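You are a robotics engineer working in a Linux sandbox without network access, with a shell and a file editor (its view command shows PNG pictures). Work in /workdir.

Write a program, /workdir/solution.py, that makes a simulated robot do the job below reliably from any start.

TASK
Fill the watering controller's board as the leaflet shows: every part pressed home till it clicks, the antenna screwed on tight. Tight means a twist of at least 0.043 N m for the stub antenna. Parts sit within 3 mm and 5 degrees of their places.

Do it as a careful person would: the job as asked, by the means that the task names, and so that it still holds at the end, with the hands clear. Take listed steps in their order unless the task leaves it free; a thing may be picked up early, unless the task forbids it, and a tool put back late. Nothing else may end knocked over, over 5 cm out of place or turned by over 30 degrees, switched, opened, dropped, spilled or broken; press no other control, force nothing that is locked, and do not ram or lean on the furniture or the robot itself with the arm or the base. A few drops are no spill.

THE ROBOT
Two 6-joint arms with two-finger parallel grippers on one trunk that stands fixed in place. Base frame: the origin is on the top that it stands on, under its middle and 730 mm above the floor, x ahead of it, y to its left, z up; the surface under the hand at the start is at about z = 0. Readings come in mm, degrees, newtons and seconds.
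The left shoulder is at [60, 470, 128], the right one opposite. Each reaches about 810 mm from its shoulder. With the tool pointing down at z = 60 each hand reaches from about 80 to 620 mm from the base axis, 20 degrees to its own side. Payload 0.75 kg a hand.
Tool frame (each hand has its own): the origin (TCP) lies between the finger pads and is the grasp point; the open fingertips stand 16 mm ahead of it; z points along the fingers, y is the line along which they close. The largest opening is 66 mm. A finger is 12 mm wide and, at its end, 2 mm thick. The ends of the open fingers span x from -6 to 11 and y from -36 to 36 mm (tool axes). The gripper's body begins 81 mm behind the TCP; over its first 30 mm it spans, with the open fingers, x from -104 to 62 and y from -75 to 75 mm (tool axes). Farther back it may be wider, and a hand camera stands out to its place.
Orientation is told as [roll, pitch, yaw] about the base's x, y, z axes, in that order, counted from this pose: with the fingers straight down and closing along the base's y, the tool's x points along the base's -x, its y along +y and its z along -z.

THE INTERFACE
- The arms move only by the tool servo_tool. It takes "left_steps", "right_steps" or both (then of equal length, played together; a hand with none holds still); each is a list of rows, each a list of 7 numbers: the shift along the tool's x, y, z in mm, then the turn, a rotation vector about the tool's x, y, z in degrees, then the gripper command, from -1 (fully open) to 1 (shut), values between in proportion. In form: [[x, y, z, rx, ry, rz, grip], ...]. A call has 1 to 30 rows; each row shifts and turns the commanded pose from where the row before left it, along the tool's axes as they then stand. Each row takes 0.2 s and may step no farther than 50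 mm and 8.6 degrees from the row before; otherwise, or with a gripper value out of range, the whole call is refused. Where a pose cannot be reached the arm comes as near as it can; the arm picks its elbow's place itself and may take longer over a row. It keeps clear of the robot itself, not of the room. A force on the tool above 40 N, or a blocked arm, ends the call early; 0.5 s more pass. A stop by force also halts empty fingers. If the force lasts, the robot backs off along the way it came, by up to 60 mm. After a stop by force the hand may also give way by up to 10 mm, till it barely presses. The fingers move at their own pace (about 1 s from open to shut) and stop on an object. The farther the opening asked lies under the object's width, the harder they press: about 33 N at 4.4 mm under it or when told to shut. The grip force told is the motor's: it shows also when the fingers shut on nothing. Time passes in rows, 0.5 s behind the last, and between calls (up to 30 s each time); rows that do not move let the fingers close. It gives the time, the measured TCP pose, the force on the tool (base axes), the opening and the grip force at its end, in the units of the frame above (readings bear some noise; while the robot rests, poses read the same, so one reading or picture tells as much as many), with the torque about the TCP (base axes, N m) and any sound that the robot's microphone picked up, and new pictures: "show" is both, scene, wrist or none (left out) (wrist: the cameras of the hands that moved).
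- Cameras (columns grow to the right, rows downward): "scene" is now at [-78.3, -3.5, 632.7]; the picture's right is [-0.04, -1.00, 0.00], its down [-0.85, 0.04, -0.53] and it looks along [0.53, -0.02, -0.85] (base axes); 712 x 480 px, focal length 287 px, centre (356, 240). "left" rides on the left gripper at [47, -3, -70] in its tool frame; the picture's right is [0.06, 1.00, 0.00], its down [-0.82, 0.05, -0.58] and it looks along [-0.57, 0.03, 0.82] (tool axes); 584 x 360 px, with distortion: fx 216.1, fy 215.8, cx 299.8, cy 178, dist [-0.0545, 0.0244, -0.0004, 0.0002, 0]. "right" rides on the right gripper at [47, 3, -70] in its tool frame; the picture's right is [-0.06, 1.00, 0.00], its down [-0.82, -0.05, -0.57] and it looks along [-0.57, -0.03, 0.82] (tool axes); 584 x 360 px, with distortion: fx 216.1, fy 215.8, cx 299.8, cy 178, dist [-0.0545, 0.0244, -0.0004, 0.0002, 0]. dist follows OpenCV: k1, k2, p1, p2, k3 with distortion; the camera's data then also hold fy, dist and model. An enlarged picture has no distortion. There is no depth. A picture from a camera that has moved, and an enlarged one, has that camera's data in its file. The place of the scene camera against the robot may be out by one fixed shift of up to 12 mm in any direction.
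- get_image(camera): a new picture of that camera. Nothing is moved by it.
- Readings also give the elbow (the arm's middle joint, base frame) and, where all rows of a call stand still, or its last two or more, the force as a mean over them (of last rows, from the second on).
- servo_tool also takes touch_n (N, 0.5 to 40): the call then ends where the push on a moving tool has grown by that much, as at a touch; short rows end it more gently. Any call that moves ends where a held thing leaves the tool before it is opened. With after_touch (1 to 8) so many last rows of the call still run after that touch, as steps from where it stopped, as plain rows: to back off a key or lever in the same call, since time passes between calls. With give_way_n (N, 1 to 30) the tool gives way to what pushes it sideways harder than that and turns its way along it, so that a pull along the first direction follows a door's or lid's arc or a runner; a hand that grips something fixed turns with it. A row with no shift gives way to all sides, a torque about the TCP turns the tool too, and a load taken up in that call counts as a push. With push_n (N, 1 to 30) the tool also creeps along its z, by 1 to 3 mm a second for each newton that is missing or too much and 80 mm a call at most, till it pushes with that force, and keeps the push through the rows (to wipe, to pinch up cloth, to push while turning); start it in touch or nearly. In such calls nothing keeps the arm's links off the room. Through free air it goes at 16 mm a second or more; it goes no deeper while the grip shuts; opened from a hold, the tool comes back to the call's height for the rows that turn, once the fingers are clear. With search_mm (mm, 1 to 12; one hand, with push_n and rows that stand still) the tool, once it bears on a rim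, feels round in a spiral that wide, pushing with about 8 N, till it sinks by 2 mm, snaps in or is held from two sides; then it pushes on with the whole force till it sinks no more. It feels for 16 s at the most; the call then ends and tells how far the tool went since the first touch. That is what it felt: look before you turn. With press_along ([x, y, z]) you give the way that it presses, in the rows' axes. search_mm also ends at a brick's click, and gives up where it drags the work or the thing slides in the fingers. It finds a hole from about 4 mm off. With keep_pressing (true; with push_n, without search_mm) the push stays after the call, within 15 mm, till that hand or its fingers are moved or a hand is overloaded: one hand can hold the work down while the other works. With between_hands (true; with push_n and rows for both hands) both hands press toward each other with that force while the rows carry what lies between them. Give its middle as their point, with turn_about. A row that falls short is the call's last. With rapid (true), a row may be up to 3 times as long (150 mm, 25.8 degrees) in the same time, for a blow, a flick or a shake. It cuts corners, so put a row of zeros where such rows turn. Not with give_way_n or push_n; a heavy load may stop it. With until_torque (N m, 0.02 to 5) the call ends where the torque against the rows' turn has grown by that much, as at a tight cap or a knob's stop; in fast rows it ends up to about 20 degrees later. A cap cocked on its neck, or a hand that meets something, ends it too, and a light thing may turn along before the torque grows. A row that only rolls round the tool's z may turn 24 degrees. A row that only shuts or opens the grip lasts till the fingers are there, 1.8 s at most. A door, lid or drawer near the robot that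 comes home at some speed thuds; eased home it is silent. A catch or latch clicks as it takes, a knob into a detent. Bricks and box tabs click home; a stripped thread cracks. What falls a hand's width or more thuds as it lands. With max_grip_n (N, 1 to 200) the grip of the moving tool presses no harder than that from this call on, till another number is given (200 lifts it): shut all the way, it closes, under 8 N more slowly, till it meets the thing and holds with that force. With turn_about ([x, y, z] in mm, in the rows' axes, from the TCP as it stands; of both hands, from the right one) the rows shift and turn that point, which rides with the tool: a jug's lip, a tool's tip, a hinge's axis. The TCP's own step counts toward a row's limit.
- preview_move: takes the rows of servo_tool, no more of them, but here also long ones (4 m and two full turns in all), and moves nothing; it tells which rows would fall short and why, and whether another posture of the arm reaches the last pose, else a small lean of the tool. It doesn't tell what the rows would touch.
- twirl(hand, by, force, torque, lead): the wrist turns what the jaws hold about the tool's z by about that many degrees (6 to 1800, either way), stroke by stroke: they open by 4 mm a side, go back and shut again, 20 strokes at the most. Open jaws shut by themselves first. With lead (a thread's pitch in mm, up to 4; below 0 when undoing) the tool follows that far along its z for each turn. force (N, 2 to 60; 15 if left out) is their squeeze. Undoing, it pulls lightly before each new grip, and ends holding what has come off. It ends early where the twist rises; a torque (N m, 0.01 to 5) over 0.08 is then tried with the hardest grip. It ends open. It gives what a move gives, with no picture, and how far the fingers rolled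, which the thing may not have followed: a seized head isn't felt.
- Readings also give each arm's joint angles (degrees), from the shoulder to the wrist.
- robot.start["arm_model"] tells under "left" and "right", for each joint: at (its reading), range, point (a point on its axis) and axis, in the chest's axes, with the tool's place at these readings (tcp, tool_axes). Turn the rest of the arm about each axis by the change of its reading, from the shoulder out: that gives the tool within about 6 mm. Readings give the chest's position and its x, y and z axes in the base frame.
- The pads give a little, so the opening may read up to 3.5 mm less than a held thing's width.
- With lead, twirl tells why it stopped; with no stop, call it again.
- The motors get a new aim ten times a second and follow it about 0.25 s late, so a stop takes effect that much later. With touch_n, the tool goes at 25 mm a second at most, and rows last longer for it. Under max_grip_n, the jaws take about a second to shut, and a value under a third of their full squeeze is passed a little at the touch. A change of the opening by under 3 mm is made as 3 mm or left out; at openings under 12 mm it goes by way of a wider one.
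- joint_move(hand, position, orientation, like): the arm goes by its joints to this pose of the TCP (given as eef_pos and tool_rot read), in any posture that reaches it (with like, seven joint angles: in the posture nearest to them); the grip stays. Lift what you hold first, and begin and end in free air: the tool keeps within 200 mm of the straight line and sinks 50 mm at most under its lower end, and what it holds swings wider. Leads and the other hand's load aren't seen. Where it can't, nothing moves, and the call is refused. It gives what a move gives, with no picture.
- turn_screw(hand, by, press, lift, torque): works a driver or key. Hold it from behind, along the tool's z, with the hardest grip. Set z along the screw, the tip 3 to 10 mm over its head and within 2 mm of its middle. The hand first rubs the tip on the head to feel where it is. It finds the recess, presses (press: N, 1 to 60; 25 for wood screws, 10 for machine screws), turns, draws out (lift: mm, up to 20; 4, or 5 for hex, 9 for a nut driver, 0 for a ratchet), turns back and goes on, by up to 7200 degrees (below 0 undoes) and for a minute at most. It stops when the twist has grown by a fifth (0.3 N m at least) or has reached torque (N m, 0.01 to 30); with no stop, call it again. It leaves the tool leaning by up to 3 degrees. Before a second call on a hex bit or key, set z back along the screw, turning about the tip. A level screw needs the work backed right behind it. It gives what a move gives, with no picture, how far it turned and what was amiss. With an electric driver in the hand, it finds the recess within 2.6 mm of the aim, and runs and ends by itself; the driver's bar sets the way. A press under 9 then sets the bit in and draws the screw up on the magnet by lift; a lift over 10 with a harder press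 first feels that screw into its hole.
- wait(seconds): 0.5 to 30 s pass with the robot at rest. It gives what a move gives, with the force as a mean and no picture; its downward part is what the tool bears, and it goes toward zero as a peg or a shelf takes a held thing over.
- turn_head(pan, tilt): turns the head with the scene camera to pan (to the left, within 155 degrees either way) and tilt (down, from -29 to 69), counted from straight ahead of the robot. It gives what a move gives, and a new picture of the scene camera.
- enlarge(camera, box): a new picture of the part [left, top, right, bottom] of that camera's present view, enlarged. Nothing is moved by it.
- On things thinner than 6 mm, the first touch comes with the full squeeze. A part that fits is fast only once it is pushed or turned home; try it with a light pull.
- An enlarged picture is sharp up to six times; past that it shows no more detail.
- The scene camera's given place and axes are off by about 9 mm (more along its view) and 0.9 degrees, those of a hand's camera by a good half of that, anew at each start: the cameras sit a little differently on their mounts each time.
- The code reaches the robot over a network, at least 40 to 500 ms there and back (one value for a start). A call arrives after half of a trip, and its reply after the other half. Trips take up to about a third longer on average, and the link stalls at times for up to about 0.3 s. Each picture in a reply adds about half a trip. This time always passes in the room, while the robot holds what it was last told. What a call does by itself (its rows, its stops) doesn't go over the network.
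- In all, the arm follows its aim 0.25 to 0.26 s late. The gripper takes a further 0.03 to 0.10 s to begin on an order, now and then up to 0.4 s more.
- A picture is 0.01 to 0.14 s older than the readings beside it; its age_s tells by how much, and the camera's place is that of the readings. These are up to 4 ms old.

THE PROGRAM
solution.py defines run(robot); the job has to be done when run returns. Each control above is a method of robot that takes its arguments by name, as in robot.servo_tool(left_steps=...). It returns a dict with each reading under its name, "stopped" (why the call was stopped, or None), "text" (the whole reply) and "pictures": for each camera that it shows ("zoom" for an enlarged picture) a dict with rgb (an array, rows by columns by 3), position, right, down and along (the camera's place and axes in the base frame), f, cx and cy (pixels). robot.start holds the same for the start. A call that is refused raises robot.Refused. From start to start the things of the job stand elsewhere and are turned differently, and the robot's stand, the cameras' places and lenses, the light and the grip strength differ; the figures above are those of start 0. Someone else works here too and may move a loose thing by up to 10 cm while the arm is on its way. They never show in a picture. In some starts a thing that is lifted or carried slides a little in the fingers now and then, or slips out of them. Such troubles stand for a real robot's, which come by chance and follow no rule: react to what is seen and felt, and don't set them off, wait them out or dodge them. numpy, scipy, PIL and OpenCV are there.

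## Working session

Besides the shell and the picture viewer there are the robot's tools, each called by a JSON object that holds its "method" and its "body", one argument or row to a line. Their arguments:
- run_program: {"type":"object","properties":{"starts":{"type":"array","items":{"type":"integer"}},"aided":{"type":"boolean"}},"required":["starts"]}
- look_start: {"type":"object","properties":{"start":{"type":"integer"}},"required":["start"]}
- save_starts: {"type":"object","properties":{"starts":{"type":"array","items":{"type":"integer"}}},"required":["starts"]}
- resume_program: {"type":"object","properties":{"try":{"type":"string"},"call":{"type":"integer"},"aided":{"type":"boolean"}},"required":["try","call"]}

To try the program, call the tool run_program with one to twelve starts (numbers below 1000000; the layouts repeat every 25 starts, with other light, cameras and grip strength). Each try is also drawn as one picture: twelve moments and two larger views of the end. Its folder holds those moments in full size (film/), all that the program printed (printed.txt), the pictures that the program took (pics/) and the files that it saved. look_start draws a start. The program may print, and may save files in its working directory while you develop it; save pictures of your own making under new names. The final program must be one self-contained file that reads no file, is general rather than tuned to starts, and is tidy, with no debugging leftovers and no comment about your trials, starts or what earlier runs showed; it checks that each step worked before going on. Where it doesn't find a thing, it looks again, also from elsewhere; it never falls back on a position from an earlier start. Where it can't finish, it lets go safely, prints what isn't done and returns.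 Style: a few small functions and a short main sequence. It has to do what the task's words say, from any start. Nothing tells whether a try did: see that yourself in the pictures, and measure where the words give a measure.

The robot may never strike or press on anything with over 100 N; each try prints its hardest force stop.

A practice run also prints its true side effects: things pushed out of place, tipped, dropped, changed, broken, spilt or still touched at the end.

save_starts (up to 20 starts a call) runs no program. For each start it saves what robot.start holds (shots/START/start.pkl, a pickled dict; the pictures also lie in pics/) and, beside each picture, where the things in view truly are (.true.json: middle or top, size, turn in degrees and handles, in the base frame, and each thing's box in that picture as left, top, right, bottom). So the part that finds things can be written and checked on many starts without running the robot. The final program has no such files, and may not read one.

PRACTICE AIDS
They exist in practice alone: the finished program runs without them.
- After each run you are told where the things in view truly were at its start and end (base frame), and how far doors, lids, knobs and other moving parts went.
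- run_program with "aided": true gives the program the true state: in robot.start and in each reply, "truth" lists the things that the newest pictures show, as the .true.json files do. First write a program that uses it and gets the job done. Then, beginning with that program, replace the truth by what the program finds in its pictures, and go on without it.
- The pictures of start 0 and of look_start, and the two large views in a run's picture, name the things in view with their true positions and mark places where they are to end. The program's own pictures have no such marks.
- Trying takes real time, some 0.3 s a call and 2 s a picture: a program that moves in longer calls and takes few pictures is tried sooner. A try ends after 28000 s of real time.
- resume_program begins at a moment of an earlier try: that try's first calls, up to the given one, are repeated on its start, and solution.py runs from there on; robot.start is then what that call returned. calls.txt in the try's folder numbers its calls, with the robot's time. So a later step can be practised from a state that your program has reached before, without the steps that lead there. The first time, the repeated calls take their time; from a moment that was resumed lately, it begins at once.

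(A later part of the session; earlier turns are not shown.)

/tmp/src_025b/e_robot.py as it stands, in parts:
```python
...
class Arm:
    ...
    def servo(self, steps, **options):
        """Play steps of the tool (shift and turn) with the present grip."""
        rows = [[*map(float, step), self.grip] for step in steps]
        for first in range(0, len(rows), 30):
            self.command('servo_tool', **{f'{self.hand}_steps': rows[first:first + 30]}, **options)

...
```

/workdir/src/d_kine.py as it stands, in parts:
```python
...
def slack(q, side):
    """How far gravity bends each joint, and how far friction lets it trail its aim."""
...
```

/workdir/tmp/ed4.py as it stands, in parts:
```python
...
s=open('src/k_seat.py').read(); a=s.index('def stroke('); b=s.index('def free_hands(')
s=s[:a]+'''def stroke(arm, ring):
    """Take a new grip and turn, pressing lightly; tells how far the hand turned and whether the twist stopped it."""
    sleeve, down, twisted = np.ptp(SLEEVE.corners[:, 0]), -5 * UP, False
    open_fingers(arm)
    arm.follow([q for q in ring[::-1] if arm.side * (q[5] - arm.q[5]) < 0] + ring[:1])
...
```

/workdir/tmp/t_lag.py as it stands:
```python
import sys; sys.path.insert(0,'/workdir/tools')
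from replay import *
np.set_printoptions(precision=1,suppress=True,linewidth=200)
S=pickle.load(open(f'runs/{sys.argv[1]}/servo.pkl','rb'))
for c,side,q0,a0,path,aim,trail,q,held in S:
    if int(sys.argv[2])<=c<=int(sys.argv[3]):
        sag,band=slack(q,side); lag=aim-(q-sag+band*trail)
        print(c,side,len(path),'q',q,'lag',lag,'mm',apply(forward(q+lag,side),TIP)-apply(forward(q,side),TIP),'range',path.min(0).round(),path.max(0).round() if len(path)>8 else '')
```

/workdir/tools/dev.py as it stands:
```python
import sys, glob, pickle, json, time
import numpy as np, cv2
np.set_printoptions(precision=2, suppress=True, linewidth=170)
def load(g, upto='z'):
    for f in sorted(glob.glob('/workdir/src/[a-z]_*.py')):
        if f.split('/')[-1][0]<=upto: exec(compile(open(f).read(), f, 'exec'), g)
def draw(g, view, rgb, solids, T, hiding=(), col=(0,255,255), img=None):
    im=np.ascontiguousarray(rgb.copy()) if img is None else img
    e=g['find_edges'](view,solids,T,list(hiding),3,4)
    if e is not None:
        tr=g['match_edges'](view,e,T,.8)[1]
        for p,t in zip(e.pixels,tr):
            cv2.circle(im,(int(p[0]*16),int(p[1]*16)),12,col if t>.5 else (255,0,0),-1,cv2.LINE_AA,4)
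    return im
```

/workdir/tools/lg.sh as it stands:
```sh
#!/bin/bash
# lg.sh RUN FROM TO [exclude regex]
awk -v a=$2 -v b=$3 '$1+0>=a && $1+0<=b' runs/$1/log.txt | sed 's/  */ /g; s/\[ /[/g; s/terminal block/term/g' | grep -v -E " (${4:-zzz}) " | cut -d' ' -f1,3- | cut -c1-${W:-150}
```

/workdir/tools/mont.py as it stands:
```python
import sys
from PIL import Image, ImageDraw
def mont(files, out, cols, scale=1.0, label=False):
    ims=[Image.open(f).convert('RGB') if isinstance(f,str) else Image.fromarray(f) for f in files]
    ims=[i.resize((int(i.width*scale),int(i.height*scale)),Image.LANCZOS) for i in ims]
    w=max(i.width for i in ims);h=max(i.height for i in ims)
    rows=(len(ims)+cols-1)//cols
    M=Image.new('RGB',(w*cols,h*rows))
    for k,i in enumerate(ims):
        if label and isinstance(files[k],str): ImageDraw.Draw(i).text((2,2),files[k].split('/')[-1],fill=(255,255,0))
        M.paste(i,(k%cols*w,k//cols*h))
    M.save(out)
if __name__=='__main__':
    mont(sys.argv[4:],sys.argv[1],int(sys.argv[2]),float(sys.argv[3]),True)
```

{"method": "run_program", "body": {
  "starts": [64,75,78,105,82,108,84,85,112,113,90,92]
}}

```text
start 64: the program ran to its end; ended at 1007 s after 615 calls; force stops 0; side effects: none; picture: runs/026_start64/film.png
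truly, at the start (base frame, mm): carrier board middle [328.0, -65.0, 26.0], turned -90.0 degrees; valve relay middle [497.0, 121.0, 23.0], turned -87.0 degrees; terminal block middle [451.0, -9.0, 17.0], turned 1.0 degrees; valve relay middle [329.0, 331.0, 18.0], turned 162.0 degrees; terminal block middle [509.0, -16.0, 17.0], turned 55.0 degrees; valve relay middle [301.0, 249.0, 23.0], turned -73.0 degrees; terminal block middle [424.0, 116.0, 17.0], turned 38.0 degrees; valve relay middle [468.0, 64.0, 23.0], turned -127.0 degrees; terminal block middle [378.0, -255.0, 17.0], turned 178.0 degrees; power module middle [313.0, -269.0, 23.0], turned -63.0 degrees; wireless board middle [312.0, -368.0, 20.0], turned -177.0 degrees; main controller middle [164.0, 112.0, 9.0], turned -20.0 degrees; timer board middle [159.0, 248.0, 9.0], turned -180.0 degrees; soil sensor board middle [186.0, 328.0, 10.0], turned -99.0 degrees; display module middle [168.0, -279.0, 8.0], turned -147.0 degrees; alarm buzzer middle [168.0, -146.0, 10.0], turned -99.0 degrees
truly, at the end (base frame, mm): carrier board middle [326.0, -66.0, 26.0], turned -91.0 degrees; valve relay middle [353.0, -43.0, 36.0], turned -91.0 degrees; terminal block middle [399.0, 1.0, 34.0], turned 89.0 degrees; valve relay middle [354.0, 45.0, 36.0], turned -91.0 degrees; terminal block middle [399.0, -43.0, 34.0], turned 89.0 degrees; valve relay middle [353.0, 1.0, 36.0], turned -91.0 degrees; terminal block middle [400.0, 45.0, 34.0], turned 89.0 degrees; valve relay middle [352.0, -87.0, 36.0], turned -91.0 degrees; terminal block middle [398.0, -87.0, 34.0], turned 89.0 degrees; power module middle [351.0, -131.0, 35.0], turned -91.0 degrees; wireless board middle [349.0, -175.0, 33.0], turned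 -91.0 degrees; main controller middle [282.0, 43.0, 33.0], turned -91.0 degrees; timer board middle [277.0, -5.0, 33.0], turned -90.0 degrees; soil sensor board middle [276.0, -48.0, 33.0], turned -91.0 degrees; display module middle [276.0, -101.0, 32.0], turned -91.0 degrees; alarm buzzer middle [298.0, -170.0, 34.0], turned -91.0 degrees
seated 19 real 1911 []

start 75: the program ran to its end; ended at 1150 s after 603 calls; force stops 0; side effects: none; picture: runs/026_start75/film.png
truly, at the start (base frame, mm): carrier board middle [328.0, -65.0, 26.0], turned -90.0 degrees; valve relay middle [354.0, 127.0, 23.0], turned -95.0 degrees; terminal block middle [470.0, 158.0, 17.0], turned 10.0 degrees; valve relay middle [162.0, 316.0, 12.0], turned 6.0 degrees; terminal block middle [458.0, -22.0, 17.0], turned -71.0 degrees; valve relay middle [353.0, 274.0, 23.0], turned -70.0 degrees; terminal block middle [465.0, -77.0, 17.0], turned 29.0 degrees; valve relay middle [509.0, -161.0, 23.0], turned -171.0 degrees; terminal block middle [500.0, -86.0, 17.0], turned 178.0 degrees; power module middle [334.0, -260.0, 23.0], turned -88.0 degrees; wireless board middle [199.0, -341.0, 15.0], turned 49.0 degrees; main controller middle [269.0, 130.0, 20.0], turned -89.0 degrees; timer board middle [188.0, 161.0, 10.0], turned -158.0 degrees; soil sensor board middle [316.0, 196.0, 21.0], turned 29.0 degrees; display module middle [184.0, -115.0, 9.0], turned 28.0 degrees; alarm buzzer middle [280.0, -312.0, 21.0], turned 159.0 degrees
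truly, at the end (base frame, mm): carrier board middle [329.0, -66.0, 26.0], turned -90.0 degrees; valve relay middle [355.0, -42.0, 36.0], turned -90.0 degrees; terminal block middle [401.0, 47.0, 34.0], turned 90.0 degrees; valve relay middle [355.0, 46.0, 36.0], turned -90.0 degrees; terminal block middle [401.0, 3.0, 34.0], turned 90.0 degrees; valve relay middle [355.0, 2.0, 36.0], turned -90.0 degrees; terminal block middle [401.0, -41.0, 34.0], turned 91.0 degrees; valve relay middle [356.0, -86.0, 36.0], turned -90.0 degrees; terminal block middle [402.0, -85.0, 34.0], turned 90.0 degrees; power module middle [356.0, -130.0, 35.0], turned -89.0 degrees; wireless board middle [354.0, -174.0, 33.0], turned -90.0 degrees; main controller middle [283.0, 42.0, 33.0], turned -90.0 degrees; timer board middle [279.0, -6.0, 33.0], turned -90.0 degrees; soil sensor board middle [279.0, -49.0, 33.0], turned -90.0 degrees; display module middle [280.0, -102.0, 32.0], turned -90.0 degrees; alarm buzzer middle [303.0, -170.0, 34.0], turned -90.0 degrees
seated 19 real 2149 []

start 78: the program ran to its end; ended at 992 s after 583 calls; force stops 0; side effects: none; picture: runs/026_start78/film.png
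truly, at the start (base frame, mm): carrier board middle [278.0, -15.0, 26.0], turned -90.0 degrees; valve relay middle [304.0, 177.0, 23.0], turned -95.0 degrees; terminal block middle [447.0, 15.0, 17.0], turned 136.0 degrees; valve relay middle [174.0, 241.0, 23.0], turned -27.0 degrees; terminal block middle [460.0, -22.0, 17.0], turned 136.0 degrees; valve relay middle [265.0, 300.0, 23.0], turned 32.0 degrees; terminal block middle [392.0, 195.0, 17.0], turned -9.0 degrees; valve relay middle [446.0, 150.0, 23.0], turned 20.0 degrees; terminal block middle [469.0, -98.0, 17.0], turned 35.0 degrees; power module middle [320.0, -220.0, 23.0], turned 38.0 degrees; wireless board middle [115.0, -219.0, 9.0], turned -136.0 degrees; main controller middle [118.0, 63.0, 9.0], turned 12.0 degrees; timer board middle [137.0, 326.0, 9.0], turned -13.0 degrees; soil sensor board middle [262.0, 373.0, 21.0], turned 60.0 degrees; display module middle [110.0, -299.0, 8.0], turned 20.0 degrees; alarm buzzer middle [269.0, -347.0, 21.0], turned -18.0 degrees
truly, at the end (base frame, mm): carrier board middle [278.0, -15.0, 26.0], turned -90.0 degrees; valve relay middle [304.0, 8.0, 36.0], turned -90.0 degrees; terminal block middle [350.0, 52.0, 34.0], turned 90.0 degrees; valve relay middle [304.0, 52.0, 36.0], turned -90.0 degrees; terminal block middle [350.0, 8.0, 34.0], turned 89.0 degrees; valve relay middle [304.0, 96.0, 36.0], turned -90.0 degrees; terminal block middle [350.0, 96.0, 34.0], turned 90.0 degrees; valve relay middle [303.0, -36.0, 36.0], turned -90.0 degrees; terminal block middle [349.0, -36.0, 34.0], turned 89.0 degrees; power module middle [303.0, -80.0, 35.0], turned -90.0 degrees; wireless board middle [301.0, -124.0, 33.0], turned -90.0 degrees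; main controller middle [232.0, 93.0, 33.0], turned -90.0 degrees; timer board middle [228.0, 45.0, 33.0], turned -90.0 degrees; soil sensor board middle [228.0, 2.0, 33.0], turned -90.0 degrees; display module middle [227.0, -51.0, 32.0], turned -90.0 degrees; alarm buzzer middle [250.0, -119.0, 34.0], turned -90.0 degrees
seated 19 real 1927 ['281:relay:the relay is not where it was seen']

start 105: the program ran to its end; ended at 1180 s after 678 calls; force stops 0; side effects: none; picture: runs/026_start105/film.png
truly, at the start (base frame, mm): carrier board middle [328.0, -65.0, 26.0], turned -90.0 degrees; valve relay middle [409.0, 116.0, 23.0], turned -50.0 degrees; terminal block middle [497.0, 36.0, 17.0], turned -178.0 degrees; valve relay middle [324.0, 189.0, 23.0], turned -97.0 degrees; terminal block middle [488.0, -4.0, 17.0], turned -135.0 degrees; valve relay middle [271.0, 138.0, 23.0], turned -82.0 degrees; terminal block middle [519.0, -174.0, 17.0], turned -171.0 degrees; valve relay middle [475.0, 127.0, 23.0], turned 153.0 degrees; terminal block middle [449.0, -131.0, 17.0], turned 99.0 degrees; power module middle [368.0, -277.0, 23.0], turned -28.0 degrees; wireless board middle [358.0, -347.0, 20.0], turned -159.0 degrees; main controller middle [156.0, 15.0, 9.0], turned -97.0 degrees; timer board middle [210.0, 190.0, 15.0], turned 54.0 degrees; soil sensor board middle [343.0, 353.0, 10.0], turned -73.0 degrees; display module middle [167.0, -327.0, 8.0], turned -8.0 degrees; alarm buzzer middle [189.0, -271.0, 9.0], turned -27.0 degrees
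truly, at the end (base frame, mm): carrier board middle [328.0, -65.0, 26.0], turned -90.0 degrees; valve relay middle [354.0, -41.0, 36.0], turned -90.0 degrees; terminal block middle [400.0, 47.0, 34.0], turned 91.0 degrees; valve relay middle [354.0, 47.0, 36.0], turned -91.0 degrees; terminal block middle [400.0, 3.0, 34.0], turned 90.0 degrees; valve relay middle [354.0, 3.0, 36.0], turned -90.0 degrees; terminal block middle [400.0, -85.0, 34.0], turned 90.0 degrees; valve relay middle [354.0, -85.0, 36.0], turned -90.0 degrees; terminal block middle [400.0, -41.0, 34.0], turned 90.0 degrees; power module middle [354.0, -129.0, 35.0], turned -90.0 degrees; wireless board middle [352.0, -173.0, 33.0], turned -90.0 degrees; main controller middle [282.0, 43.0, 33.0], turned -90.0 degrees; timer board middle [278.0, -5.0, 33.0], turned -90.0 degrees; soil sensor board middle [278.0, -48.0, 33.0], turned -90.0 degrees; display module middle [278.0, -101.0, 32.0], turned -90.0 degrees; alarm buzzer middle [301.0, -169.0, 34.0], turned -90.0 degrees
seated 19 real 2082 ['233:fuse:the fuse is not where it was seen', '344:relay:something is in the way to the relay']

start 82: the program ran to its end; ended at 1007 s after 576 calls; force stops 0; side effects: none; picture: runs/026_start82/film.png
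truly, at the start (base frame, mm): carrier board middle [279.0, -15.0, 26.0], turned -90.0 degrees; valve relay middle [284.0, 166.0, 23.0], turned -174.0 degrees; terminal block middle [351.0, 161.0, 17.0], turned -121.0 degrees; valve relay middle [306.0, 264.0, 23.0], turned 76.0 degrees; terminal block middle [414.0, -239.0, 17.0], turned 13.0 degrees; valve relay middle [263.0, 374.0, 23.0], turned -67.0 degrees; terminal block middle [414.0, -136.0, 17.0], turned -114.0 degrees; valve relay middle [452.0, 14.0, 23.0], turned 55.0 degrees; terminal block middle [438.0, 166.0, 17.0], turned -153.0 degrees; power module middle [266.0, -225.0, 23.0], turned -124.0 degrees; wireless board middle [128.0, -112.0, 9.0], turned 6.0 degrees; main controller middle [204.0, 178.0, 20.0], turned 73.0 degrees; timer board middle [130.0, 257.0, 9.0], turned -150.0 degrees; soil sensor board middle [133.0, 359.0, 10.0], turned 21.0 degrees; display module middle [113.0, -310.0, 8.0], turned 178.0 degrees; alarm buzzer middle [303.0, -333.0, 21.0], turned -38.0 degrees
truly, at the end (base frame, mm): carrier board middle [249.0, -24.0, 26.0], turned -90.0 degrees; valve relay middle [275.0, 0.0, 36.0], turned -90.0 degrees; terminal block middle [321.0, 43.0, 34.0], turned 91.0 degrees; valve relay middle [275.0, 44.0, 36.0], turned -90.0 degrees; terminal block middle [321.0, -45.0, 34.0], turned 91.0 degrees; valve relay middle [276.0, 88.0, 36.0], turned -90.0 degrees; terminal block middle [321.0, -1.0, 34.0], turned 90.0 degrees; valve relay middle [275.0, -44.0, 36.0], turned -90.0 degrees; terminal block middle [322.0, 87.0, 34.0], turned 90.0 degrees; power module middle [275.0, -88.0, 35.0], turned -90.0 degrees; wireless board middle [273.0, -132.0, 33.0], turned -90.0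 degrees; main controller middle [204.0, 84.0, 33.0], turned -90.0 degrees; timer board middle [199.0, 36.0, 33.0], turned -90.0 degrees; soil sensor board middle [199.0, -7.0, 33.0], turned -90.0 degrees; display module middle [199.0, -60.0, 32.0], turned -91.0 degrees; alarm buzzer middle [222.0, -128.0, 34.0], turned -91.0 degrees
seated 19 real 2011 []

start 108: the program ran to its end; ended at 1220 s after 584 calls; force stops 0; side effects: none; picture: runs/026_start108/film.png
truly, at the start (base frame, mm): carrier board middle [278.0, -15.0, 26.0], turned -90.0 degrees; valve relay middle [393.0, 167.0, 23.0], turned 104.0 degrees; terminal block middle [407.0, -81.0, 17.0], turned 173.0 degrees; valve relay middle [155.0, 222.0, 18.0], turned 105.0 degrees; terminal block middle [466.0, -178.0, 17.0], turned 4.0 degrees; valve relay middle [295.0, 215.0, 23.0], turned -52.0 degrees; terminal block middle [401.0, 111.0, 17.0], turned 64.0 degrees; valve relay middle [456.0, 200.0, 23.0], turned 156.0 degrees; terminal block middle [436.0, -136.0, 17.0], turned -46.0 degrees; power module middle [284.0, -210.0, 23.0], turned -88.0 degrees; wireless board middle [301.0, -305.0, 20.0], turned 117.0 degrees; main controller middle [127.0, 96.0, 10.0], turned -70.0 degrees; timer board middle [299.0, 351.0, 20.0], turned 81.0 degrees; soil sensor board middle [122.0, 270.0, 10.0], turned 95.0 degrees; display module middle [135.0, 37.0, 9.0], turned 32.0 degrees; alarm buzzer middle [107.0, -178.0, 10.0], turned -16.0 degrees
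truly, at the end (base frame, mm): carrier board middle [278.0, -15.0, 26.0], turned -90.0 degrees; valve relay middle [304.0, -35.0, 36.0], turned -90.0 degrees; terminal block middle [350.0, 53.0, 34.0], turned 90.0 degrees; valve relay middle [304.0, 97.0, 36.0], turned -90.0 degrees; terminal block middle [350.0, -35.0, 34.0], turned 90.0 degrees; valve relay middle [304.0, 53.0, 36.0], turned -90.0 degrees; terminal block middle [350.0, 97.0, 34.0], turned 90.0 degrees; valve relay middle [304.0, 9.0, 36.0], turned -91.0 degrees; terminal block middle [350.0, 9.0, 34.0], turned 90.0 degrees; power module middle [304.0, -79.0, 35.0], turned -90.0 degrees; wireless board middle [302.0, -123.0, 33.0], turned -90.0 degrees; main controller middle [232.0, 93.0, 33.0], turned -90.0 degrees; timer board middle [228.0, 45.0, 33.0], turned -90.0 degrees; soil sensor board middle [228.0, 2.0, 33.0], turned -90.0 degrees; display module middle [228.0, -51.0, 32.0], turned -90.0 degrees; alarm buzzer middle [251.0, -119.0, 34.0], turned -90.0 degrees
seated 19 real 2176 []

start 84: the program ran to its end; ended at 1351 s after 727 calls; force stops 0; side effects: none; picture: runs/026_start84/film.png
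truly, at the start (base frame, mm): carrier board middle [329.0, -65.0, 26.0], turned -90.0 degrees; valve relay middle [353.0, 127.0, 23.0], turned -95.0 degrees; terminal block middle [370.0, -241.0, 17.0], turned 15.0 degrees; valve relay middle [335.0, 379.0, 12.0], turned 67.0 degrees; terminal block middle [463.0, -16.0, 17.0], turned 126.0 degrees; valve relay middle [291.0, 163.0, 23.0], turned -96.0 degrees; terminal block middle [510.0, -66.0, 17.0], turned 146.0 degrees; valve relay middle [446.0, 150.0, 23.0], turned 103.0 degrees; terminal block middle [503.0, -11.0, 17.0], turned -151.0 degrees; power module middle [491.0, -273.0, 23.0], turned -172.0 degrees; wireless board middle [316.0, -332.0, 20.0], turned -93.0 degrees; main controller middle [171.0, 39.0, 9.0], turned -107.0 degrees; timer board middle [196.0, 338.0, 10.0], turned -28.0 degrees; soil sensor board middle [236.0, 190.0, 21.0], turned -5.0 degrees; display module middle [167.0, -51.0, 8.0], turned -137.0 degrees; alarm buzzer middle [159.0, -291.0, 10.0], turned -30.0 degrees
truly, at the end (base frame, mm): carrier board middle [325.0, -60.0, 26.0], turned -90.0 degrees; valve relay middle [351.0, -80.0, 36.0], turned -89.0 degrees; terminal block middle [397.0, -80.0, 34.0], turned 90.0 degrees; valve relay middle [350.0, 52.0, 36.0], turned -90.0 degrees; terminal block middle [397.0, 8.0, 34.0], turned 91.0 degrees; valve relay middle [351.0, 8.0, 36.0], turned -90.0 degrees; terminal block middle [397.0, -36.0, 34.0], turned 90.0 degrees; valve relay middle [351.0, -36.0, 36.0], turned -90.0 degrees; terminal block middle [396.0, 52.0, 34.0], turned 91.0 degrees; power module middle [351.0, -124.0, 35.0], turned -90.0 degrees; wireless board middle [349.0, -168.0, 33.0], turned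 -90.0 degrees; main controller middle [278.0, 48.0, 33.0], turned -90.0 degrees; timer board middle [275.0, 0.0, 33.0], turned -90.0 degrees; soil sensor board middle [275.0, -43.0, 33.0], turned -90.0 degrees; display module middle [275.0, -96.0, 32.0], turned -90.0 degrees; alarm buzzer middle [298.0, -164.0, 34.0], turned -90.0 degrees
seated 19 real 2345 ['202:fuse:the fuse is not where it was seen', '349:relay:the relay did not click', '389:relay:the relay did not click']

start 85: the program ran to its end; ended at 1333 s after 723 calls; force stops 0; side effects: none; picture: runs/026_start85/film.png
truly, at the start (base frame, mm): carrier board middle [328.0, 35.0, 26.0], turned -90.0 degrees; valve relay middle [343.0, 223.0, 23.0], turned -36.0 degrees; terminal block middle [465.0, 61.0, 17.0], turned 35.0 degrees; valve relay middle [268.0, 375.0, 23.0], turned 3.0 degrees; terminal block middle [453.0, -119.0, 17.0], turned 82.0 degrees; valve relay middle [181.0, 386.0, 12.0], turned 140.0 degrees; terminal block middle [454.0, 183.0, 17.0], turned -140.0 degrees; valve relay middle [473.0, 251.0, 23.0], turned 22.0 degrees; terminal block middle [490.0, -109.0, 17.0], turned -130.0 degrees; power module middle [484.0, -182.0, 23.0], turned -103.0 degrees; wireless board middle [192.0, -111.0, 9.0], turned -3.0 degrees; main controller middle [195.0, 187.0, 10.0], turned 0.0 degrees; timer board middle [356.0, 431.0, 15.0], turned 165.0 degrees; soil sensor board middle [178.0, 335.0, 10.0], turned -103.0 degrees; display module middle [169.0, -25.0, 8.0], turned 4.0 degrees; alarm buzzer middle [375.0, -195.0, 21.0], turned 69.0 degrees
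truly, at the end (base frame, mm): carrier board middle [328.0, 35.0, 26.0], turned -90.0 degrees; valve relay middle [354.0, 15.0, 36.0], turned -90.0 degrees; terminal block middle [400.0, 103.0, 34.0], turned 90.0 degrees; valve relay middle [354.0, 103.0, 36.0], turned -90.0 degrees; terminal block middle [400.0, 15.0, 34.0], turned 90.0 degrees; valve relay middle [354.0, 147.0, 36.0], turned -90.0 degrees; terminal block middle [400.0, 147.0, 34.0], turned 90.0 degrees; valve relay middle [354.0, 59.0, 36.0], turned -90.0 degrees; terminal block middle [400.0, 59.0, 34.0], turned 90.0 degrees; power module middle [354.0, -29.0, 35.0], turned -90.0 degrees; wireless board middle [352.0, -73.0, 33.0], turned -90.0 degrees; main controller middle [282.0, 143.0, 33.0], turned -90.0 degrees; timer board middle [278.0, 95.0, 33.0], turned -90.0 degrees; soil sensor board middle [278.0, 52.0, 33.0], turned -90.0 degrees; display module middle [278.0, -1.0, 32.0], turned -90.0 degrees; alarm buzzer middle [301.0, -69.0, 34.0], turned -90.0 degrees
seated 19 real 2357 ['370:wirel:the wireless board is not where it was seen']

start 112: the program ran to its end; ended at 1233 s after 653 calls; force stops 0; side effects: none; picture: runs/026_start112/film.png
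truly, at the start (base frame, mm): carrier board middle [318.0, -16.0, 26.0], turned -91.0 degrees; valve relay middle [346.0, 175.0, 23.0], turned -96.0 degrees; terminal block middle [395.0, -209.0, 17.0], turned 119.0 degrees; valve relay middle [321.0, 265.0, 23.0], turned 178.0 degrees; terminal block middle [510.0, -97.0, 17.0], turned 77.0 degrees; valve relay middle [306.0, 330.0, 23.0], turned 14.0 degrees; terminal block middle [476.0, -226.0, 17.0], turned -159.0 degrees; valve relay middle [420.0, 206.0, 23.0], turned -165.0 degrees; terminal block middle [477.0, 195.0, 17.0], turned -122.0 degrees; power module middle [489.0, -162.0, 23.0], turned -172.0 degrees; wireless board middle [156.0, -178.0, 9.0], turned -64.0 degrees; main controller middle [261.0, 179.0, 20.0], turned -90.0 degrees; timer board middle [186.0, 274.0, 10.0], turned -2.0 degrees; soil sensor board middle [240.0, 355.0, 21.0], turned -114.0 degrees; display module middle [240.0, -265.0, 19.0], turned -99.0 degrees; alarm buzzer middle [213.0, -348.0, 21.0], turned 108.0 degrees
truly, at the end (base frame, mm): carrier board middle [317.0, -18.0, 26.0], turned -91.0 degrees; valve relay middle [342.0, -38.0, 36.0], turned -91.0 degrees; terminal block middle [389.0, 5.0, 34.0], turned 89.0 degrees; valve relay middle [344.0, 50.0, 36.0], turned -91.0 degrees; terminal block middle [390.0, 49.0, 34.0], turned 89.0 degrees; valve relay middle [345.0, 94.0, 36.0], turned -91.0 degrees; terminal block middle [388.0, -39.0, 34.0], turned 88.0 degrees; valve relay middle [343.0, 6.0, 36.0], turned -91.0 degrees; terminal block middle [391.0, 93.0, 34.0], turned 89.0 degrees; power module middle [341.0, -82.0, 35.0], turned -91.0 degrees; wireless board middle [338.0, -126.0, 33.0], turned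 -91.0 degrees; main controller middle [273.0, 91.0, 33.0], turned -91.0 degrees; timer board middle [268.0, 43.0, 33.0], turned -91.0 degrees; soil sensor board middle [267.0, 0.0, 33.0], turned -91.0 degrees; display module middle [266.0, -53.0, 32.0], turned -91.0 degrees; alarm buzzer middle [287.0, -121.0, 34.0], turned -91.0 degrees
seated 19 real 2291 ['204:fuse:the fuse is not where it was seen']

start 113: the program ran to its end; ended at 1216 s after 615 calls; force stops 0; side effects: none; picture: runs/026_start113/film.png
truly, at the start (base frame, mm): carrier board middle [329.0, -65.0, 26.0], turned -90.0 degrees; valve relay middle [490.0, 128.0, 23.0], turned -51.0 degrees; terminal block middle [391.0, -239.0, 17.0], turned 107.0 degrees; valve relay middle [169.0, 156.0, 12.0], turned 35.0 degrees; terminal block middle [453.0, -46.0, 17.0], turned 175.0 degrees; valve relay middle [175.0, 300.0, 12.0], turned -36.0 degrees; terminal block middle [430.0, -256.0, 17.0], turned 11.0 degrees; valve relay middle [495.0, -144.0, 23.0], turned 58.0 degrees; terminal block middle [451.0, -199.0, 17.0], turned 84.0 degrees; power module middle [508.0, -254.0, 23.0], turned 21.0 degrees; wireless board middle [169.0, -134.0, 9.0], turned -32.0 degrees; main controller middle [159.0, 64.0, 9.0], turned -179.0 degrees; timer board middle [301.0, 241.0, 20.0], turned -58.0 degrees; soil sensor board middle [304.0, 310.0, 21.0], turned 134.0 degrees; display module middle [176.0, -268.0, 8.0], turned -109.0 degrees; alarm buzzer middle [291.0, -340.0, 21.0], turned 128.0 degrees
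truly, at the end (base frame, mm): carrier board middle [327.0, -66.0, 26.0], turned -90.0 degrees; valve relay middle [354.0, 2.0, 36.0], turned -90.0 degrees; terminal block middle [399.0, -42.0, 34.0], turned 89.0 degrees; valve relay middle [353.0, -86.0, 36.0], turned -90.0 degrees; terminal block middle [400.0, 46.0, 34.0], turned 89.0 degrees; valve relay middle [354.0, 46.0, 36.0], turned -90.0 degrees; terminal block middle [399.0, -86.0, 34.0], turned 90.0 degrees; valve relay middle [353.0, -42.0, 36.0], turned -90.0 degrees; terminal block middle [400.0, 2.0, 34.0], turned 90.0 degrees; power module middle [352.0, -130.0, 35.0], turned -90.0 degrees; wireless board middle [350.0, -174.0, 33.0], turned -90.0 degrees; main controller middle [282.0, 43.0, 33.0], turned -90.0 degrees; timer board middle [278.0, -5.0, 33.0], turned -91.0 degrees; soil sensor board middle [277.0, -48.0, 33.0], turned -90.0 degrees; display module middle [277.0, -101.0, 32.0], turned -90.0 degrees; alarm buzzer middle [299.0, -169.0, 34.0], turned -91.0 degrees
seated 19 real 2260 ['460:displ:the display is not where it was seen']

start 90: the program ran to its end; ended at 977 s after 552 calls; force stops 0; side effects: none; picture: runs/026_start90/film.png
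truly, at the start (base frame, mm): carrier board middle [328.0, 35.0, 26.0], turned -90.0 degrees; valve relay middle [513.0, 114.0, 23.0], turned -8.0 degrees; terminal block middle [371.0, 231.0, 17.0], turned 61.0 degrees; valve relay middle [215.0, 426.0, 18.0], turned 0.0 degrees; terminal block middle [454.0, -95.0, 17.0], turned 35.0 degrees; valve relay middle [333.0, 337.0, 23.0], turned 62.0 degrees; terminal block middle [475.0, 100.0, 17.0], turned 95.0 degrees; valve relay middle [495.0, 253.0, 23.0], turned 51.0 degrees; terminal block middle [394.0, -178.0, 17.0], turned -174.0 degrees; power module middle [334.0, -160.0, 23.0], turned -88.0 degrees; wireless board middle [299.0, -266.0, 20.0], turned -121.0 degrees; main controller middle [177.0, 136.0, 10.0], turned 130.0 degrees; timer board middle [269.0, 256.0, 20.0], turned 68.0 degrees; soil sensor board middle [354.0, 287.0, 21.0], turned -88.0 degrees; display module middle [259.0, -170.0, 19.0], turned -85.0 degrees; alarm buzzer middle [184.0, -179.0, 10.0], turned -168.0 degrees
truly, at the end (base frame, mm): carrier board middle [327.0, 34.0, 26.0], turned -91.0 degrees; valve relay middle [353.0, 14.0, 36.0], turned -91.0 degrees; terminal block middle [400.0, 145.0, 34.0], turned 90.0 degrees; valve relay middle [354.0, 146.0, 36.0], turned -90.0 degrees; terminal block middle [399.0, 57.0, 34.0], turned 90.0 degrees; valve relay middle [354.0, 102.0, 36.0], turned -91.0 degrees; terminal block middle [400.0, 101.0, 34.0], turned 90.0 degrees; valve relay middle [353.0, 58.0, 36.0], turned -91.0 degrees; terminal block middle [399.0, 13.0, 34.0], turned 89.0 degrees; power module middle [352.0, -30.0, 35.0], turned -91.0 degrees; wireless board middle [350.0, -74.0, 33.0], turned -91.0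 degrees; main controller middle [282.0, 142.0, 33.0], turned -91.0 degrees; timer board middle [278.0, 95.0, 33.0], turned -90.0 degrees; soil sensor board middle [277.0, 52.0, 33.0], turned -91.0 degrees; display module middle [277.0, -1.0, 32.0], turned -91.0 degrees; alarm buzzer middle [299.0, -70.0, 34.0], turned -91.0 degrees
seated 19 real 1921 []

start 92: the program ran to its end; ended at 969 s after 554 calls; force stops 0; side effects: none; picture: runs/026_start92/film.png
truly, at the start (base frame, mm): carrier board middle [328.0, -65.0, 26.0], turned -90.0 degrees; valve relay middle [332.0, 118.0, 23.0], turned 162.0 degrees; terminal block middle [522.0, -218.0, 17.0], turned -22.0 degrees; valve relay middle [233.0, 346.0, 18.0], turned 37.0 degrees; terminal block middle [517.0, -281.0, 17.0], turned -27.0 degrees; valve relay middle [322.0, 292.0, 23.0], turned 32.0 degrees; terminal block middle [476.0, -59.0, 17.0], turned -120.0 degrees; valve relay middle [414.0, 133.0, 23.0], turned -177.0 degrees; terminal block middle [487.0, -179.0, 17.0], turned 51.0 degrees; power module middle [330.0, -240.0, 23.0], turned -89.0 degrees; wireless board middle [181.0, -200.0, 10.0], turned 115.0 degrees; main controller middle [166.0, 45.0, 9.0], turned 77.0 degrees; timer board middle [180.0, 170.0, 9.0], turned 37.0 degrees; soil sensor board middle [173.0, 306.0, 10.0], turned -60.0 degrees; display module middle [259.0, -270.0, 19.0], turned -85.0 degrees; alarm buzzer middle [194.0, -112.0, 15.0], turned -176.0 degrees
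truly, at the end (base frame, mm): carrier board middle [328.0, -65.0, 26.0], turned -90.0 degrees; valve relay middle [354.0, -85.0, 36.0], turned -90.0 degrees; terminal block middle [400.0, -41.0, 34.0], turned 90.0 degrees; valve relay middle [354.0, 47.0, 36.0], turned -90.0 degrees; terminal block middle [400.0, -85.0, 34.0], turned 91.0 degrees; valve relay middle [354.0, 3.0, 36.0], turned -90.0 degrees; terminal block middle [400.0, 47.0, 34.0], turned 90.0 degrees; valve relay middle [354.0, -41.0, 36.0], turned -90.0 degrees; terminal block middle [400.0, 3.0, 34.0], turned 90.0 degrees; power module middle [354.0, -129.0, 35.0], turned -90.0 degrees; wireless board middle [352.0, -173.0, 33.0], turned -90.0 degrees; main controller middle [282.0, 43.0, 33.0], turned -90.0 degrees; timer board middle [278.0, -5.0, 33.0], turned -90.0 degrees; soil sensor board middle [278.0, -48.0, 33.0], turned -90.0 degrees; display module middle [278.0, -101.0, 32.0], turned -90.0 degrees; alarm buzzer middle [301.0, -169.0, 34.0], turned -91.0 degrees
seated 19 real 2039 []
```

```bash
cd /workdir; for s in 64 75 78 105 82 108 84 85 112 113 90 92; do echo -n "$s: "; grep stroke runs/026_start$s/log.txt | sed 's/\[ */[/g' | awk '{printf "%s%s(z%s) ", int($4), substr($5,1,1), $8}'; echo; done; grep -l "crack\|pop" runs/02[56]*/log.txt; W=150 tools/lg.sh 026_start84 325 440 "board|gone|found" | cut -c1-150 | head -90
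```

```text
64: 319F(z-0.4]) 319F(z-1.2]) 319F(z-1.1]) 128T(z-0.6]) 5T(z3.1]) 18T(z4.4]) 
75: 319F(z-0.1]) 319F(z-1.4]) 319F(z0.7]) 129T(z1.2]) 14T(z3.5]) 8T(z4.2]) 
78: 319F(z0.5]) 319F(z0.5]) 319F(z1.7]) 150T(z0.2]) 12T(z2.7]) 6T(z3.3]) 
105: 319F(z0.7]) 319F(z0.6]) 319F(z0.9]) 168T(z-2.1]) 14T(z3.) 4T(z3.9]) 
82: 319F(z-0.9]) 318F(z0.5]) 319F(z-0.9]) 109T(z1.5]) 20T(z4.) 5T(z4.) 
108: 319F(z-0.9]) 319F(z-1.4]) 319F(z-1.7]) 160T(z-0.) 5T(z2.) 10T(z3.8]) 
84: 319F(z-1.5]) 319F(z-1.8]) 319F(z-1.4]) 128T(z-0.8]) 4T(z2.7]) 9T(z3.6]) 
85: 319F(z-0.1]) 319F(z-0.2]) 319F(z0.3]) 142T(z0.9]) 9T(z5.) 5T(z5.4]) 
112: 319F(z1.) 319F(z0.3]) 319F(z-0.) 125T(z0.7]) 6T(z3.3]) 7T(z4.5]) 
113: 319F(z0.5]) 319F(z0.3]) 319F(z-0.1]) 141T(z1.7]) 7T(z3.4]) 13T(z7.) 
90: 319F(z-3.1]) 319F(z-0.9]) 319F(z-1.3]) 139T(z-2.7]) 3T(z2.8]) 8T(z3.1]) 
92: 311F(z-0.2]) 311F(z-1.1]) 311F(z-0.5]) 190T(z-0.1]) 6T(z3.6]) 7T(z4.2]) 
325 push 14 [0.4 0.1 2.2] [-6. 9.3 13.3]
326 push 18 [0.5 -0.1 2.1] [-7. 11.3 16.6]
327 reply servo_tool heard: snap
327 push 22 [0. 0.1 1. ] [-4. 5.2 23.7]
327 home [0. 0.1 1. 0.8 1. -0.2]
330 ===== relay [20. 26.] [353.1 127.6 23.3]
330 plan left 206 19.00 lean 19.62 20.00 to [352.4 -84.4 24. ] 0.00 cost 2.03
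332 sight relay 0.92 1607.20 moved [-0.3 0.3 0.9] 0.54 tilt 0.16 drop 1.00 #64
332 plan left 206 19.00 lean 19.92 20.00 to [352.4 -84.4 24. ] 0.00 cost 0.02
337 at part [0.3 -0.5 0.6]
338 gripped 17.80 19.00 [0. -0.4 0.6]
340 held 0.90 [0.3 0.1 0.4 0. 0.1 0.2] gap 17.80 #65
342 held 0.89 [0.2 -0.2 -0.6 0.2 -0.1 0.3] gap 17.80 #66
342 seat 0.74 597.87 [-0.2 -0.2 0.3 -0. 0. 0.1] #67
344 held 0.90 [-0.1 -0.1 0.2 0.4 -0. 0.2] gap 17.80 #68
344 seat 0.74 516.95 [-0. -0.1 0.1 -0.1 0. 0. ] #69
345 step [-0.6 0.4 12.6]
346 step [-0.9 -0.3 9. ]
347 step [1. 1.3 8.6]
348 wiggled [-1.5 -1. 9.6] [-8.7 12.5 -4.6]
349 wiggled [-7.1 -7.6 4.7] [-5.9 9.1 -2.5]
349 peck [0. 0.] [-7.1 -7.6 4.7 0.5 1.8 -1.4] [-5.9 9.1 -2.5]
349 TROUBLE the relay did not click
365 held 0.92 [-0.3 0.3 0.4 -0.4 0.1 -0.3] gap 17.80 #70
368 put [0. -0.7 0.5 -0.3 0. -0.2] [1.6 -1.6 6.6]
371 ===== relay [20. 26.] [352. 170. 23.]
371 plan left 30 19.00 lean 20.00 20.00 to [352.1 -83.7 24. ] 0.00 cost 2.37
373 sight relay 0.91 1768.67 moved [0.5 -0.3 0.2] 0.70 tilt 0.21 drop 0.00 #71
373 plan left 30 19.00 lean 20.09 20.00 to [352.1 -83.7 24. ] 0.00 cost 0.37
377 at part [0.8 -0.4 0.7]
378 gripped 17.80 19.00 [1.1 0.4 -0.7]
380 held 0.88 [-1.2 0.1 -1. -0. 0. 0. ] gap 17.80 #72
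382 held 0.90 [0.6 -0. -0.9 -0.1 -0. -0. ] gap 17.80 #73
382 seat 0.80 641.32 [0.3 -0.3 0.7 0.2 0.3 -0.1] #74
384 held 0.90 [0. 0.1 0. -0.3 0. -0. ] gap 17.80 #75
384 seat 0.80 601.80 [0.1 -0.1 0.1 -0.1 -0. 0.1] #76
385 step [-0.4 1. 13. ]
386 step [-0.3 0.2 12.9]
387 step [-0.2 0.2 7.7]
388 wiggled [-1. -0.5 6.4] [17. -27.5 0.1]
389 wiggled [-3.5 -2.2 3.2] [2.7 -4.4 -0.7]
389 peck [0. 0.] [-3.5 -2.2 3.2 0.7 0.1 0.3] [2.7 -4.4 -0.7]
389 TROUBLE the relay did not click
405 held 0.91 [-0.5 -0. 0.9 0.2 0. 0.1] gap 17.80 #77
408 put [-0.2 0.9 -0.4 0.2 0. -0. ] [0.9 -0.9 2.9]
411 ===== relay [20. 26.] [352. 174. 23.]
411 plan left 288 15.50 lean 30.00 30.00 to [350.3 -81.1 24. ] 0.00 cost 5.43
413 sight relay 0.92 1942.62 moved [-0.8 0.6 1. ] 0.46 tilt 0.36 drop 0.75 #78
413 plan left 288 15.50 lean 30.27 30.00 to [350.3 -81.1 24. ] 0.00 cost 3.46
417 at part [0.6 -0.8 0.1]
418 gripped 14.30 15.50 [-0.2 -0.2 0.6]
420 held 0.91 [-1.2 0.1 0.4 0.2 0.1 0.1] gap 14.30 #79
422 held 0.88 [-1.6 -0.1 3.1 0.2 -0.4 0. ] gap 14.30 #80
422 seat 0.85 705.55 [0.6 -0.3 0.9 0.1 0.4 0. ] #81
424 held 0.90 [0.1 -0.1 -0.2 0.2 -0.3 -0. ] gap 14.30 #82
424 seat 0.85 694.35 [-0.4 -0.2 -0.4 0. 0.1 0. ] #83
425 step [-1.2 0.5 11.1]
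426 step [0.8 0. 11.7]
427 step [0.7 -0.3 9. ]
428 wiggled [-0.8 0. 7.5] [2.3 -4.8 -2.4]
429 wiggled [-3.1 -1.5 6.5] [-3.2 11.8 -1. ]
429 peck [0. 0.] [-3.1 -1.5 6.5 -2.4 -1.1 0.5] [-3.2 11.8 -1. ]
432 held 0.91 [0.1 0.2 -0. -0.6 -0.1 0.3] gap 14.30 #84
432 seat 0.85 696.60 [-1. 2.7 0.2 -0. 0.2 0. ] #85
433 step [-0.9 0.4 15.6]
434 step [0.2 -0.9 10.8]
435 step [0.2 -0.4 4. ]
436 wiggled [0.1 -0.4 2. ] [3. -9. 10.3]
436 peck [0. 0.] [0.1 -0.4 2. -0.4 0.1 0.1] [3. -9. 10.3]
437 push 10 [0.2 -0.4 1.8] [-5.1 16.2 14.9]
438 reply servo_tool heard: snap
438 push 14 [0.3 -0.6 0.7] [-4. 9.9 17.7]
438 home [0.3 -0.6 0.7 -1. -0.1 0.5]
```

```bash
cd /workdir; export OMP_NUM_THREADS=1; for s in 113 85; do c=$(grep stroke runs/026_start$s/log.txt | sed -n 3p | cut -d' ' -f1); W=230 tools/lg.sh 026_start$s $c 9999 "xxx" | cut -c1-230; python tmp/t_lag.py 026_start$s $c 9999 | cut -c1-120; done
```

```text
587 stroke 319.69 False [-1.2 -0.2 -0.1] 11.50 [8.8 8. -7.7] -0.05
595 reply servo_tool stopped in row 19 (right hand): the torque grew by the amount asked; the commanded pose is now the measured one
595 stroke 141.20 True [3. -3.6 1.7] 11.50 [6.4 6.5 5.4] -0.06
602 reply servo_tool stopped in row 3 (right hand): the torque grew by the amount asked; the commanded pose is now the measured one
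602 stroke 7.88 True [0.7 0.7 3.4] 11.20 [5. 4.7 3.2] -0.05
609 reply servo_tool stopped in row 3 (right hand): the torque grew by the amount asked; the commanded pose is now the measured one
609 stroke 13.47 True [0.7 1.4 7. ] 11.50 [6.8 5.6 4.7] -0.04
587 1 40 q [ 40.6  22.5  90.5   1.1  66.2 162.3] lag [-0.2  0.2  0.4  0.   0.2 -0. ] mm [-1.8 -3.1 -3.4] range [  40.   
591 1 41 q [  40.5   21.9   90.4    1.4   66.6 -157.8] lag [ 0.3  0.4  0.1 -0.2 -0.2  0.4] mm [-1.4  1.  -3.5] range [  
592 1 1 q [  40.7   22.    90.6    1.1   66.4 -157.4] lag [ 0.3  0.5 -0.  -0.1 -0.2  0.3] mm [-1.1  1.6 -3.6] range [  4
598 1 19 q [  40.6   21.2   90.4    1.5   66.3 -158.1] lag [ 0.2  1.   0.1 -0.4  0.   0.7] mm [-1.8 -1.3 -8.8] range [  
599 1 1 q [  40.8   22.    90.5    1.2   66.3 -157.8] lag [ 0.1  0.9  0.1 -0.3  0.1  0.9] mm [-1.5 -1.4 -7.5] range [  4
605 1 2 q [  40.8   21.6   90.6    1.2   66.1 -157.6] lag [ 0.   0.6 -0.  -0.1  0.3  0.2] mm [-1.2 -1.2 -4.7] range [  4
606 1 1 q [  40.7   21.6   90.3    1.2   66.4 -157.7] lag [ 0.1  1.   0.2 -0.1  0.2  0.4] mm [-2.3 -2.  -8.7] range [  4
612 1 3 q [  40.7   18.4   85.7    1.    73.  -145.1] lag [ 0.   0.7  0.6 -0.  -0.   0.7] mm [-2.4 -2.1 -8.7] range [  4
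613 1 1 q [  40.4   17.9   85.7    1.1   73.  -145.4] lag [ 0.3  0.7  0.5 -0.1 -0.   0.8] mm [-3.2 -0.2 -8.1] range [  4
615 1 27 q [-14.4 -27.3  96.5  -0.2 110.7 -14.1] lag [-0.4  0.1 -0.3  0.2  0.3 -0.6] mm [-0.1 -0.6  1.2] range [ -15.  -
694 stroke 319.27 False [-0.7 0.2 0.3] 11.50 [12. 12.8 2.1] 0.05
702 reply servo_tool stopped in row 19 (right hand): the torque grew by the amount asked; the commanded pose is now the measured one
702 stroke 142.08 True [-0.4 0.4 0.9] 11.30 [4.1 5.3 1.7] -0.12
709 reply servo_tool stopped in row 3 (right hand): the torque grew by the amount asked; the commanded pose is now the measured one
709 stroke 9.12 True [0.3 -0.4 5. ] 11.50 [4.6 5.5 1.5] -0.14
716 reply servo_tool stopped in row 3 (right hand): the torque grew by the amount asked; the commanded pose is now the measured one
716 stroke 5.84 True [-0.3 0.8 5.4] 11.50 [4.3 5.8 3.3] -0.10
694 1 40 q [ 49.6  37.1  65.2  -0.7  77.6 156.5] lag [-0.1 -0.1  1.3  0.1 -0.8  0.5] mm [-2.  -2.8 -6. ] range [  49.   
698 1 41 q [  49.9   37.    65.2   -0.8   77.2 -162.6] lag [-0.1 -0.5  1.   0.2 -0.5 -0.1] mm [-1.3 -2.3 -0.4] range [  
699 1 1 q [  49.9   36.7   65.8   -0.7   76.9 -162.6] lag [-0.2 -0.5  1.1  0.2 -0.5 -0.2] mm [-1.  -2.9 -0.9] range [  5
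705 1 19 q [  49.7   35.2   66.2   -0.4   76.3 -163.7] lag [ 0.   1.2  0.1 -0.3  0.4  1. ] mm [ -1.7  -3.  -11.8] range 
706 1 1 q [  49.8   35.7   66.7   -1.    76.5 -163. ] lag [-0.   1.5 -0.4  0.2  0.4  0.8] mm [ -1.5  -0.9 -11.5] range [
712 1 3 q [  49.8   35.7   66.1   -0.6   76.7 -163.3] lag [-0.   0.8  0.2 -0.1 -0.   0.5] mm [-0.7 -1.8 -8. ] range [  5
713 1 1 q [  49.7   35.6   66.7   -0.7   76.1 -163.2] lag [ 0.1  1.3 -0.3  0.   0.6  0.8] mm [ -2.   -1.5 -10.4] range [
719 1 3 q [  49.8   33.    61.4   -0.7   82.5 -157.9] lag [ 0.   1.   0.6 -0.  -0.2  0.6] mm [ -1.6  -1.7 -12.1] range [
720 1 1 q [  49.8   32.5   61.4   -0.7   82.4 -158.1] lag [-0.   1.2  0.5 -0.  -0.1  0.6] mm [ -1.4  -1.8 -13.5] range [
723 1 24 q [-14.7 -27.2  96.2  -0.2 110.8 -15.1] lag [-0.1  0.1 -0.   0.2  0.2  0.4] mm [-0.4  0.4 -0.2] range [ -15.  -
```

```bash
cd /workdir; export OMP_NUM_THREADS=1; cat > tmp/t_stop.py <<'E'
import sys; sys.path.insert(0,'/workdir/tools')
from replay import *
np.set_printoptions(precision=1,suppress=True,linewidth=200)
T=[]
for d in sorted(glob.glob('runs/02[3-6]_*')):
    try: S=pickle.load(open(d+'/servo.pkl','rb'))
    except: continue
    for m in re.finditer(r'^(\d+) \d+s   reply \w+ stopped[^:]*: (.*)$',open(d+'/log.txt').read(),re.M):
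        nxt=[s for s in S if s[0]>int(m[1])][:1]
        for c,side,q0,a0,path,aim,trail,q,held in nxt:
            sag,band=slack(q,side); lag=aim-(q-sag+band*trail)
            if 'torque' in m[2]: T.append((lag,sag))
            else: print(d[6:],m[1],m[2][:50],len(path),'lag',lag,'sag',sag)
print(len(T),np.mean([t[0] for t in T],0),np.std([t[0] for t in T],0),'sag',np.mean([t[1] for t in T],0))
E
python tmp/t_stop.py | cut -c1-200
```

```text
23_start60 361 the force on the tool passed its limit at 40 N (th 4 lag [-0.  -2.1 -0.3 -0.9  0.1 -1.2] sag [ 0.   1.3  0.4  0.3 -0.   0. ]
23_start60 364 the force on the tool passed its limit at 40 N (th 4 lag [-0.2 -2.1 -0.3 -0.3  0.2 -1.8] sag [ 0.   1.3  0.4  0.3 -0.   0. ]
23_start60 367 the force on the tool passed its limit at 40 N (th 3 lag [-0.1  1.4 -0.4  0.6  0.4 -0.7] sag [ 0.   1.2  0.5  0.3 -0.   0. ]
23_start60 369 the held thing left the tool; the commanded pose i 3 lag [-0.1  1.4 -0.4  0.6  0.4 -0.7] sag [ 0.   1.2  0.5  0.3 -0.   0. ]
24_start70 384 the force on the tool passed its limit at 42 N (th 3 lag [ 0.1  1.3 -0.5  0.   0.6  0.3] sag [ 0.   1.3  0.5 -0.   0.   0. ]
24_start70 391 the force on the tool passed its limit at 40 N (th 3 lag [ 0.1  1.9 -1.  -0.   1.1  0.2] sag [ 0.   1.3  0.5 -0.   0.   0. ]
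24_start70 398 the force on the tool passed its limit at 43 N (th 3 lag [ 0.6  1.7 -0.8 -0.3  1.5  0.2] sag [ 0.   1.3  0.5 -0.   0.1  0. ]
24_start70 405 the force on the tool passed its limit at 45 N (th 3 lag [ 0.1  2.  -1.2  0.   1.8  0.1] sag [ 0.   1.3  0.5 -0.   0.1  0. ]
24_start72 416 the held thing left the tool; the commanded pose i 3 lag [ 0.   0.6  0.2 -0.1  0.1 -0. ] sag [ 0.   0.9  0.4 -0.  -0.   0. ]
25_start64 464 the held thing left the tool; the commanded pose i 3 lag [ 0.   0.9  0.4  0.  -0.1 -0. ] sag [ 0.   1.1  0.5 -0.   0.   0. ]
91 [ 0.   0.9  0.3 -0.   0.1  0.6] [0.1 0.2 0.2 0.2 0.2 0.3] sag [0.  1.1 0.4 0.  0.  0. ]
```

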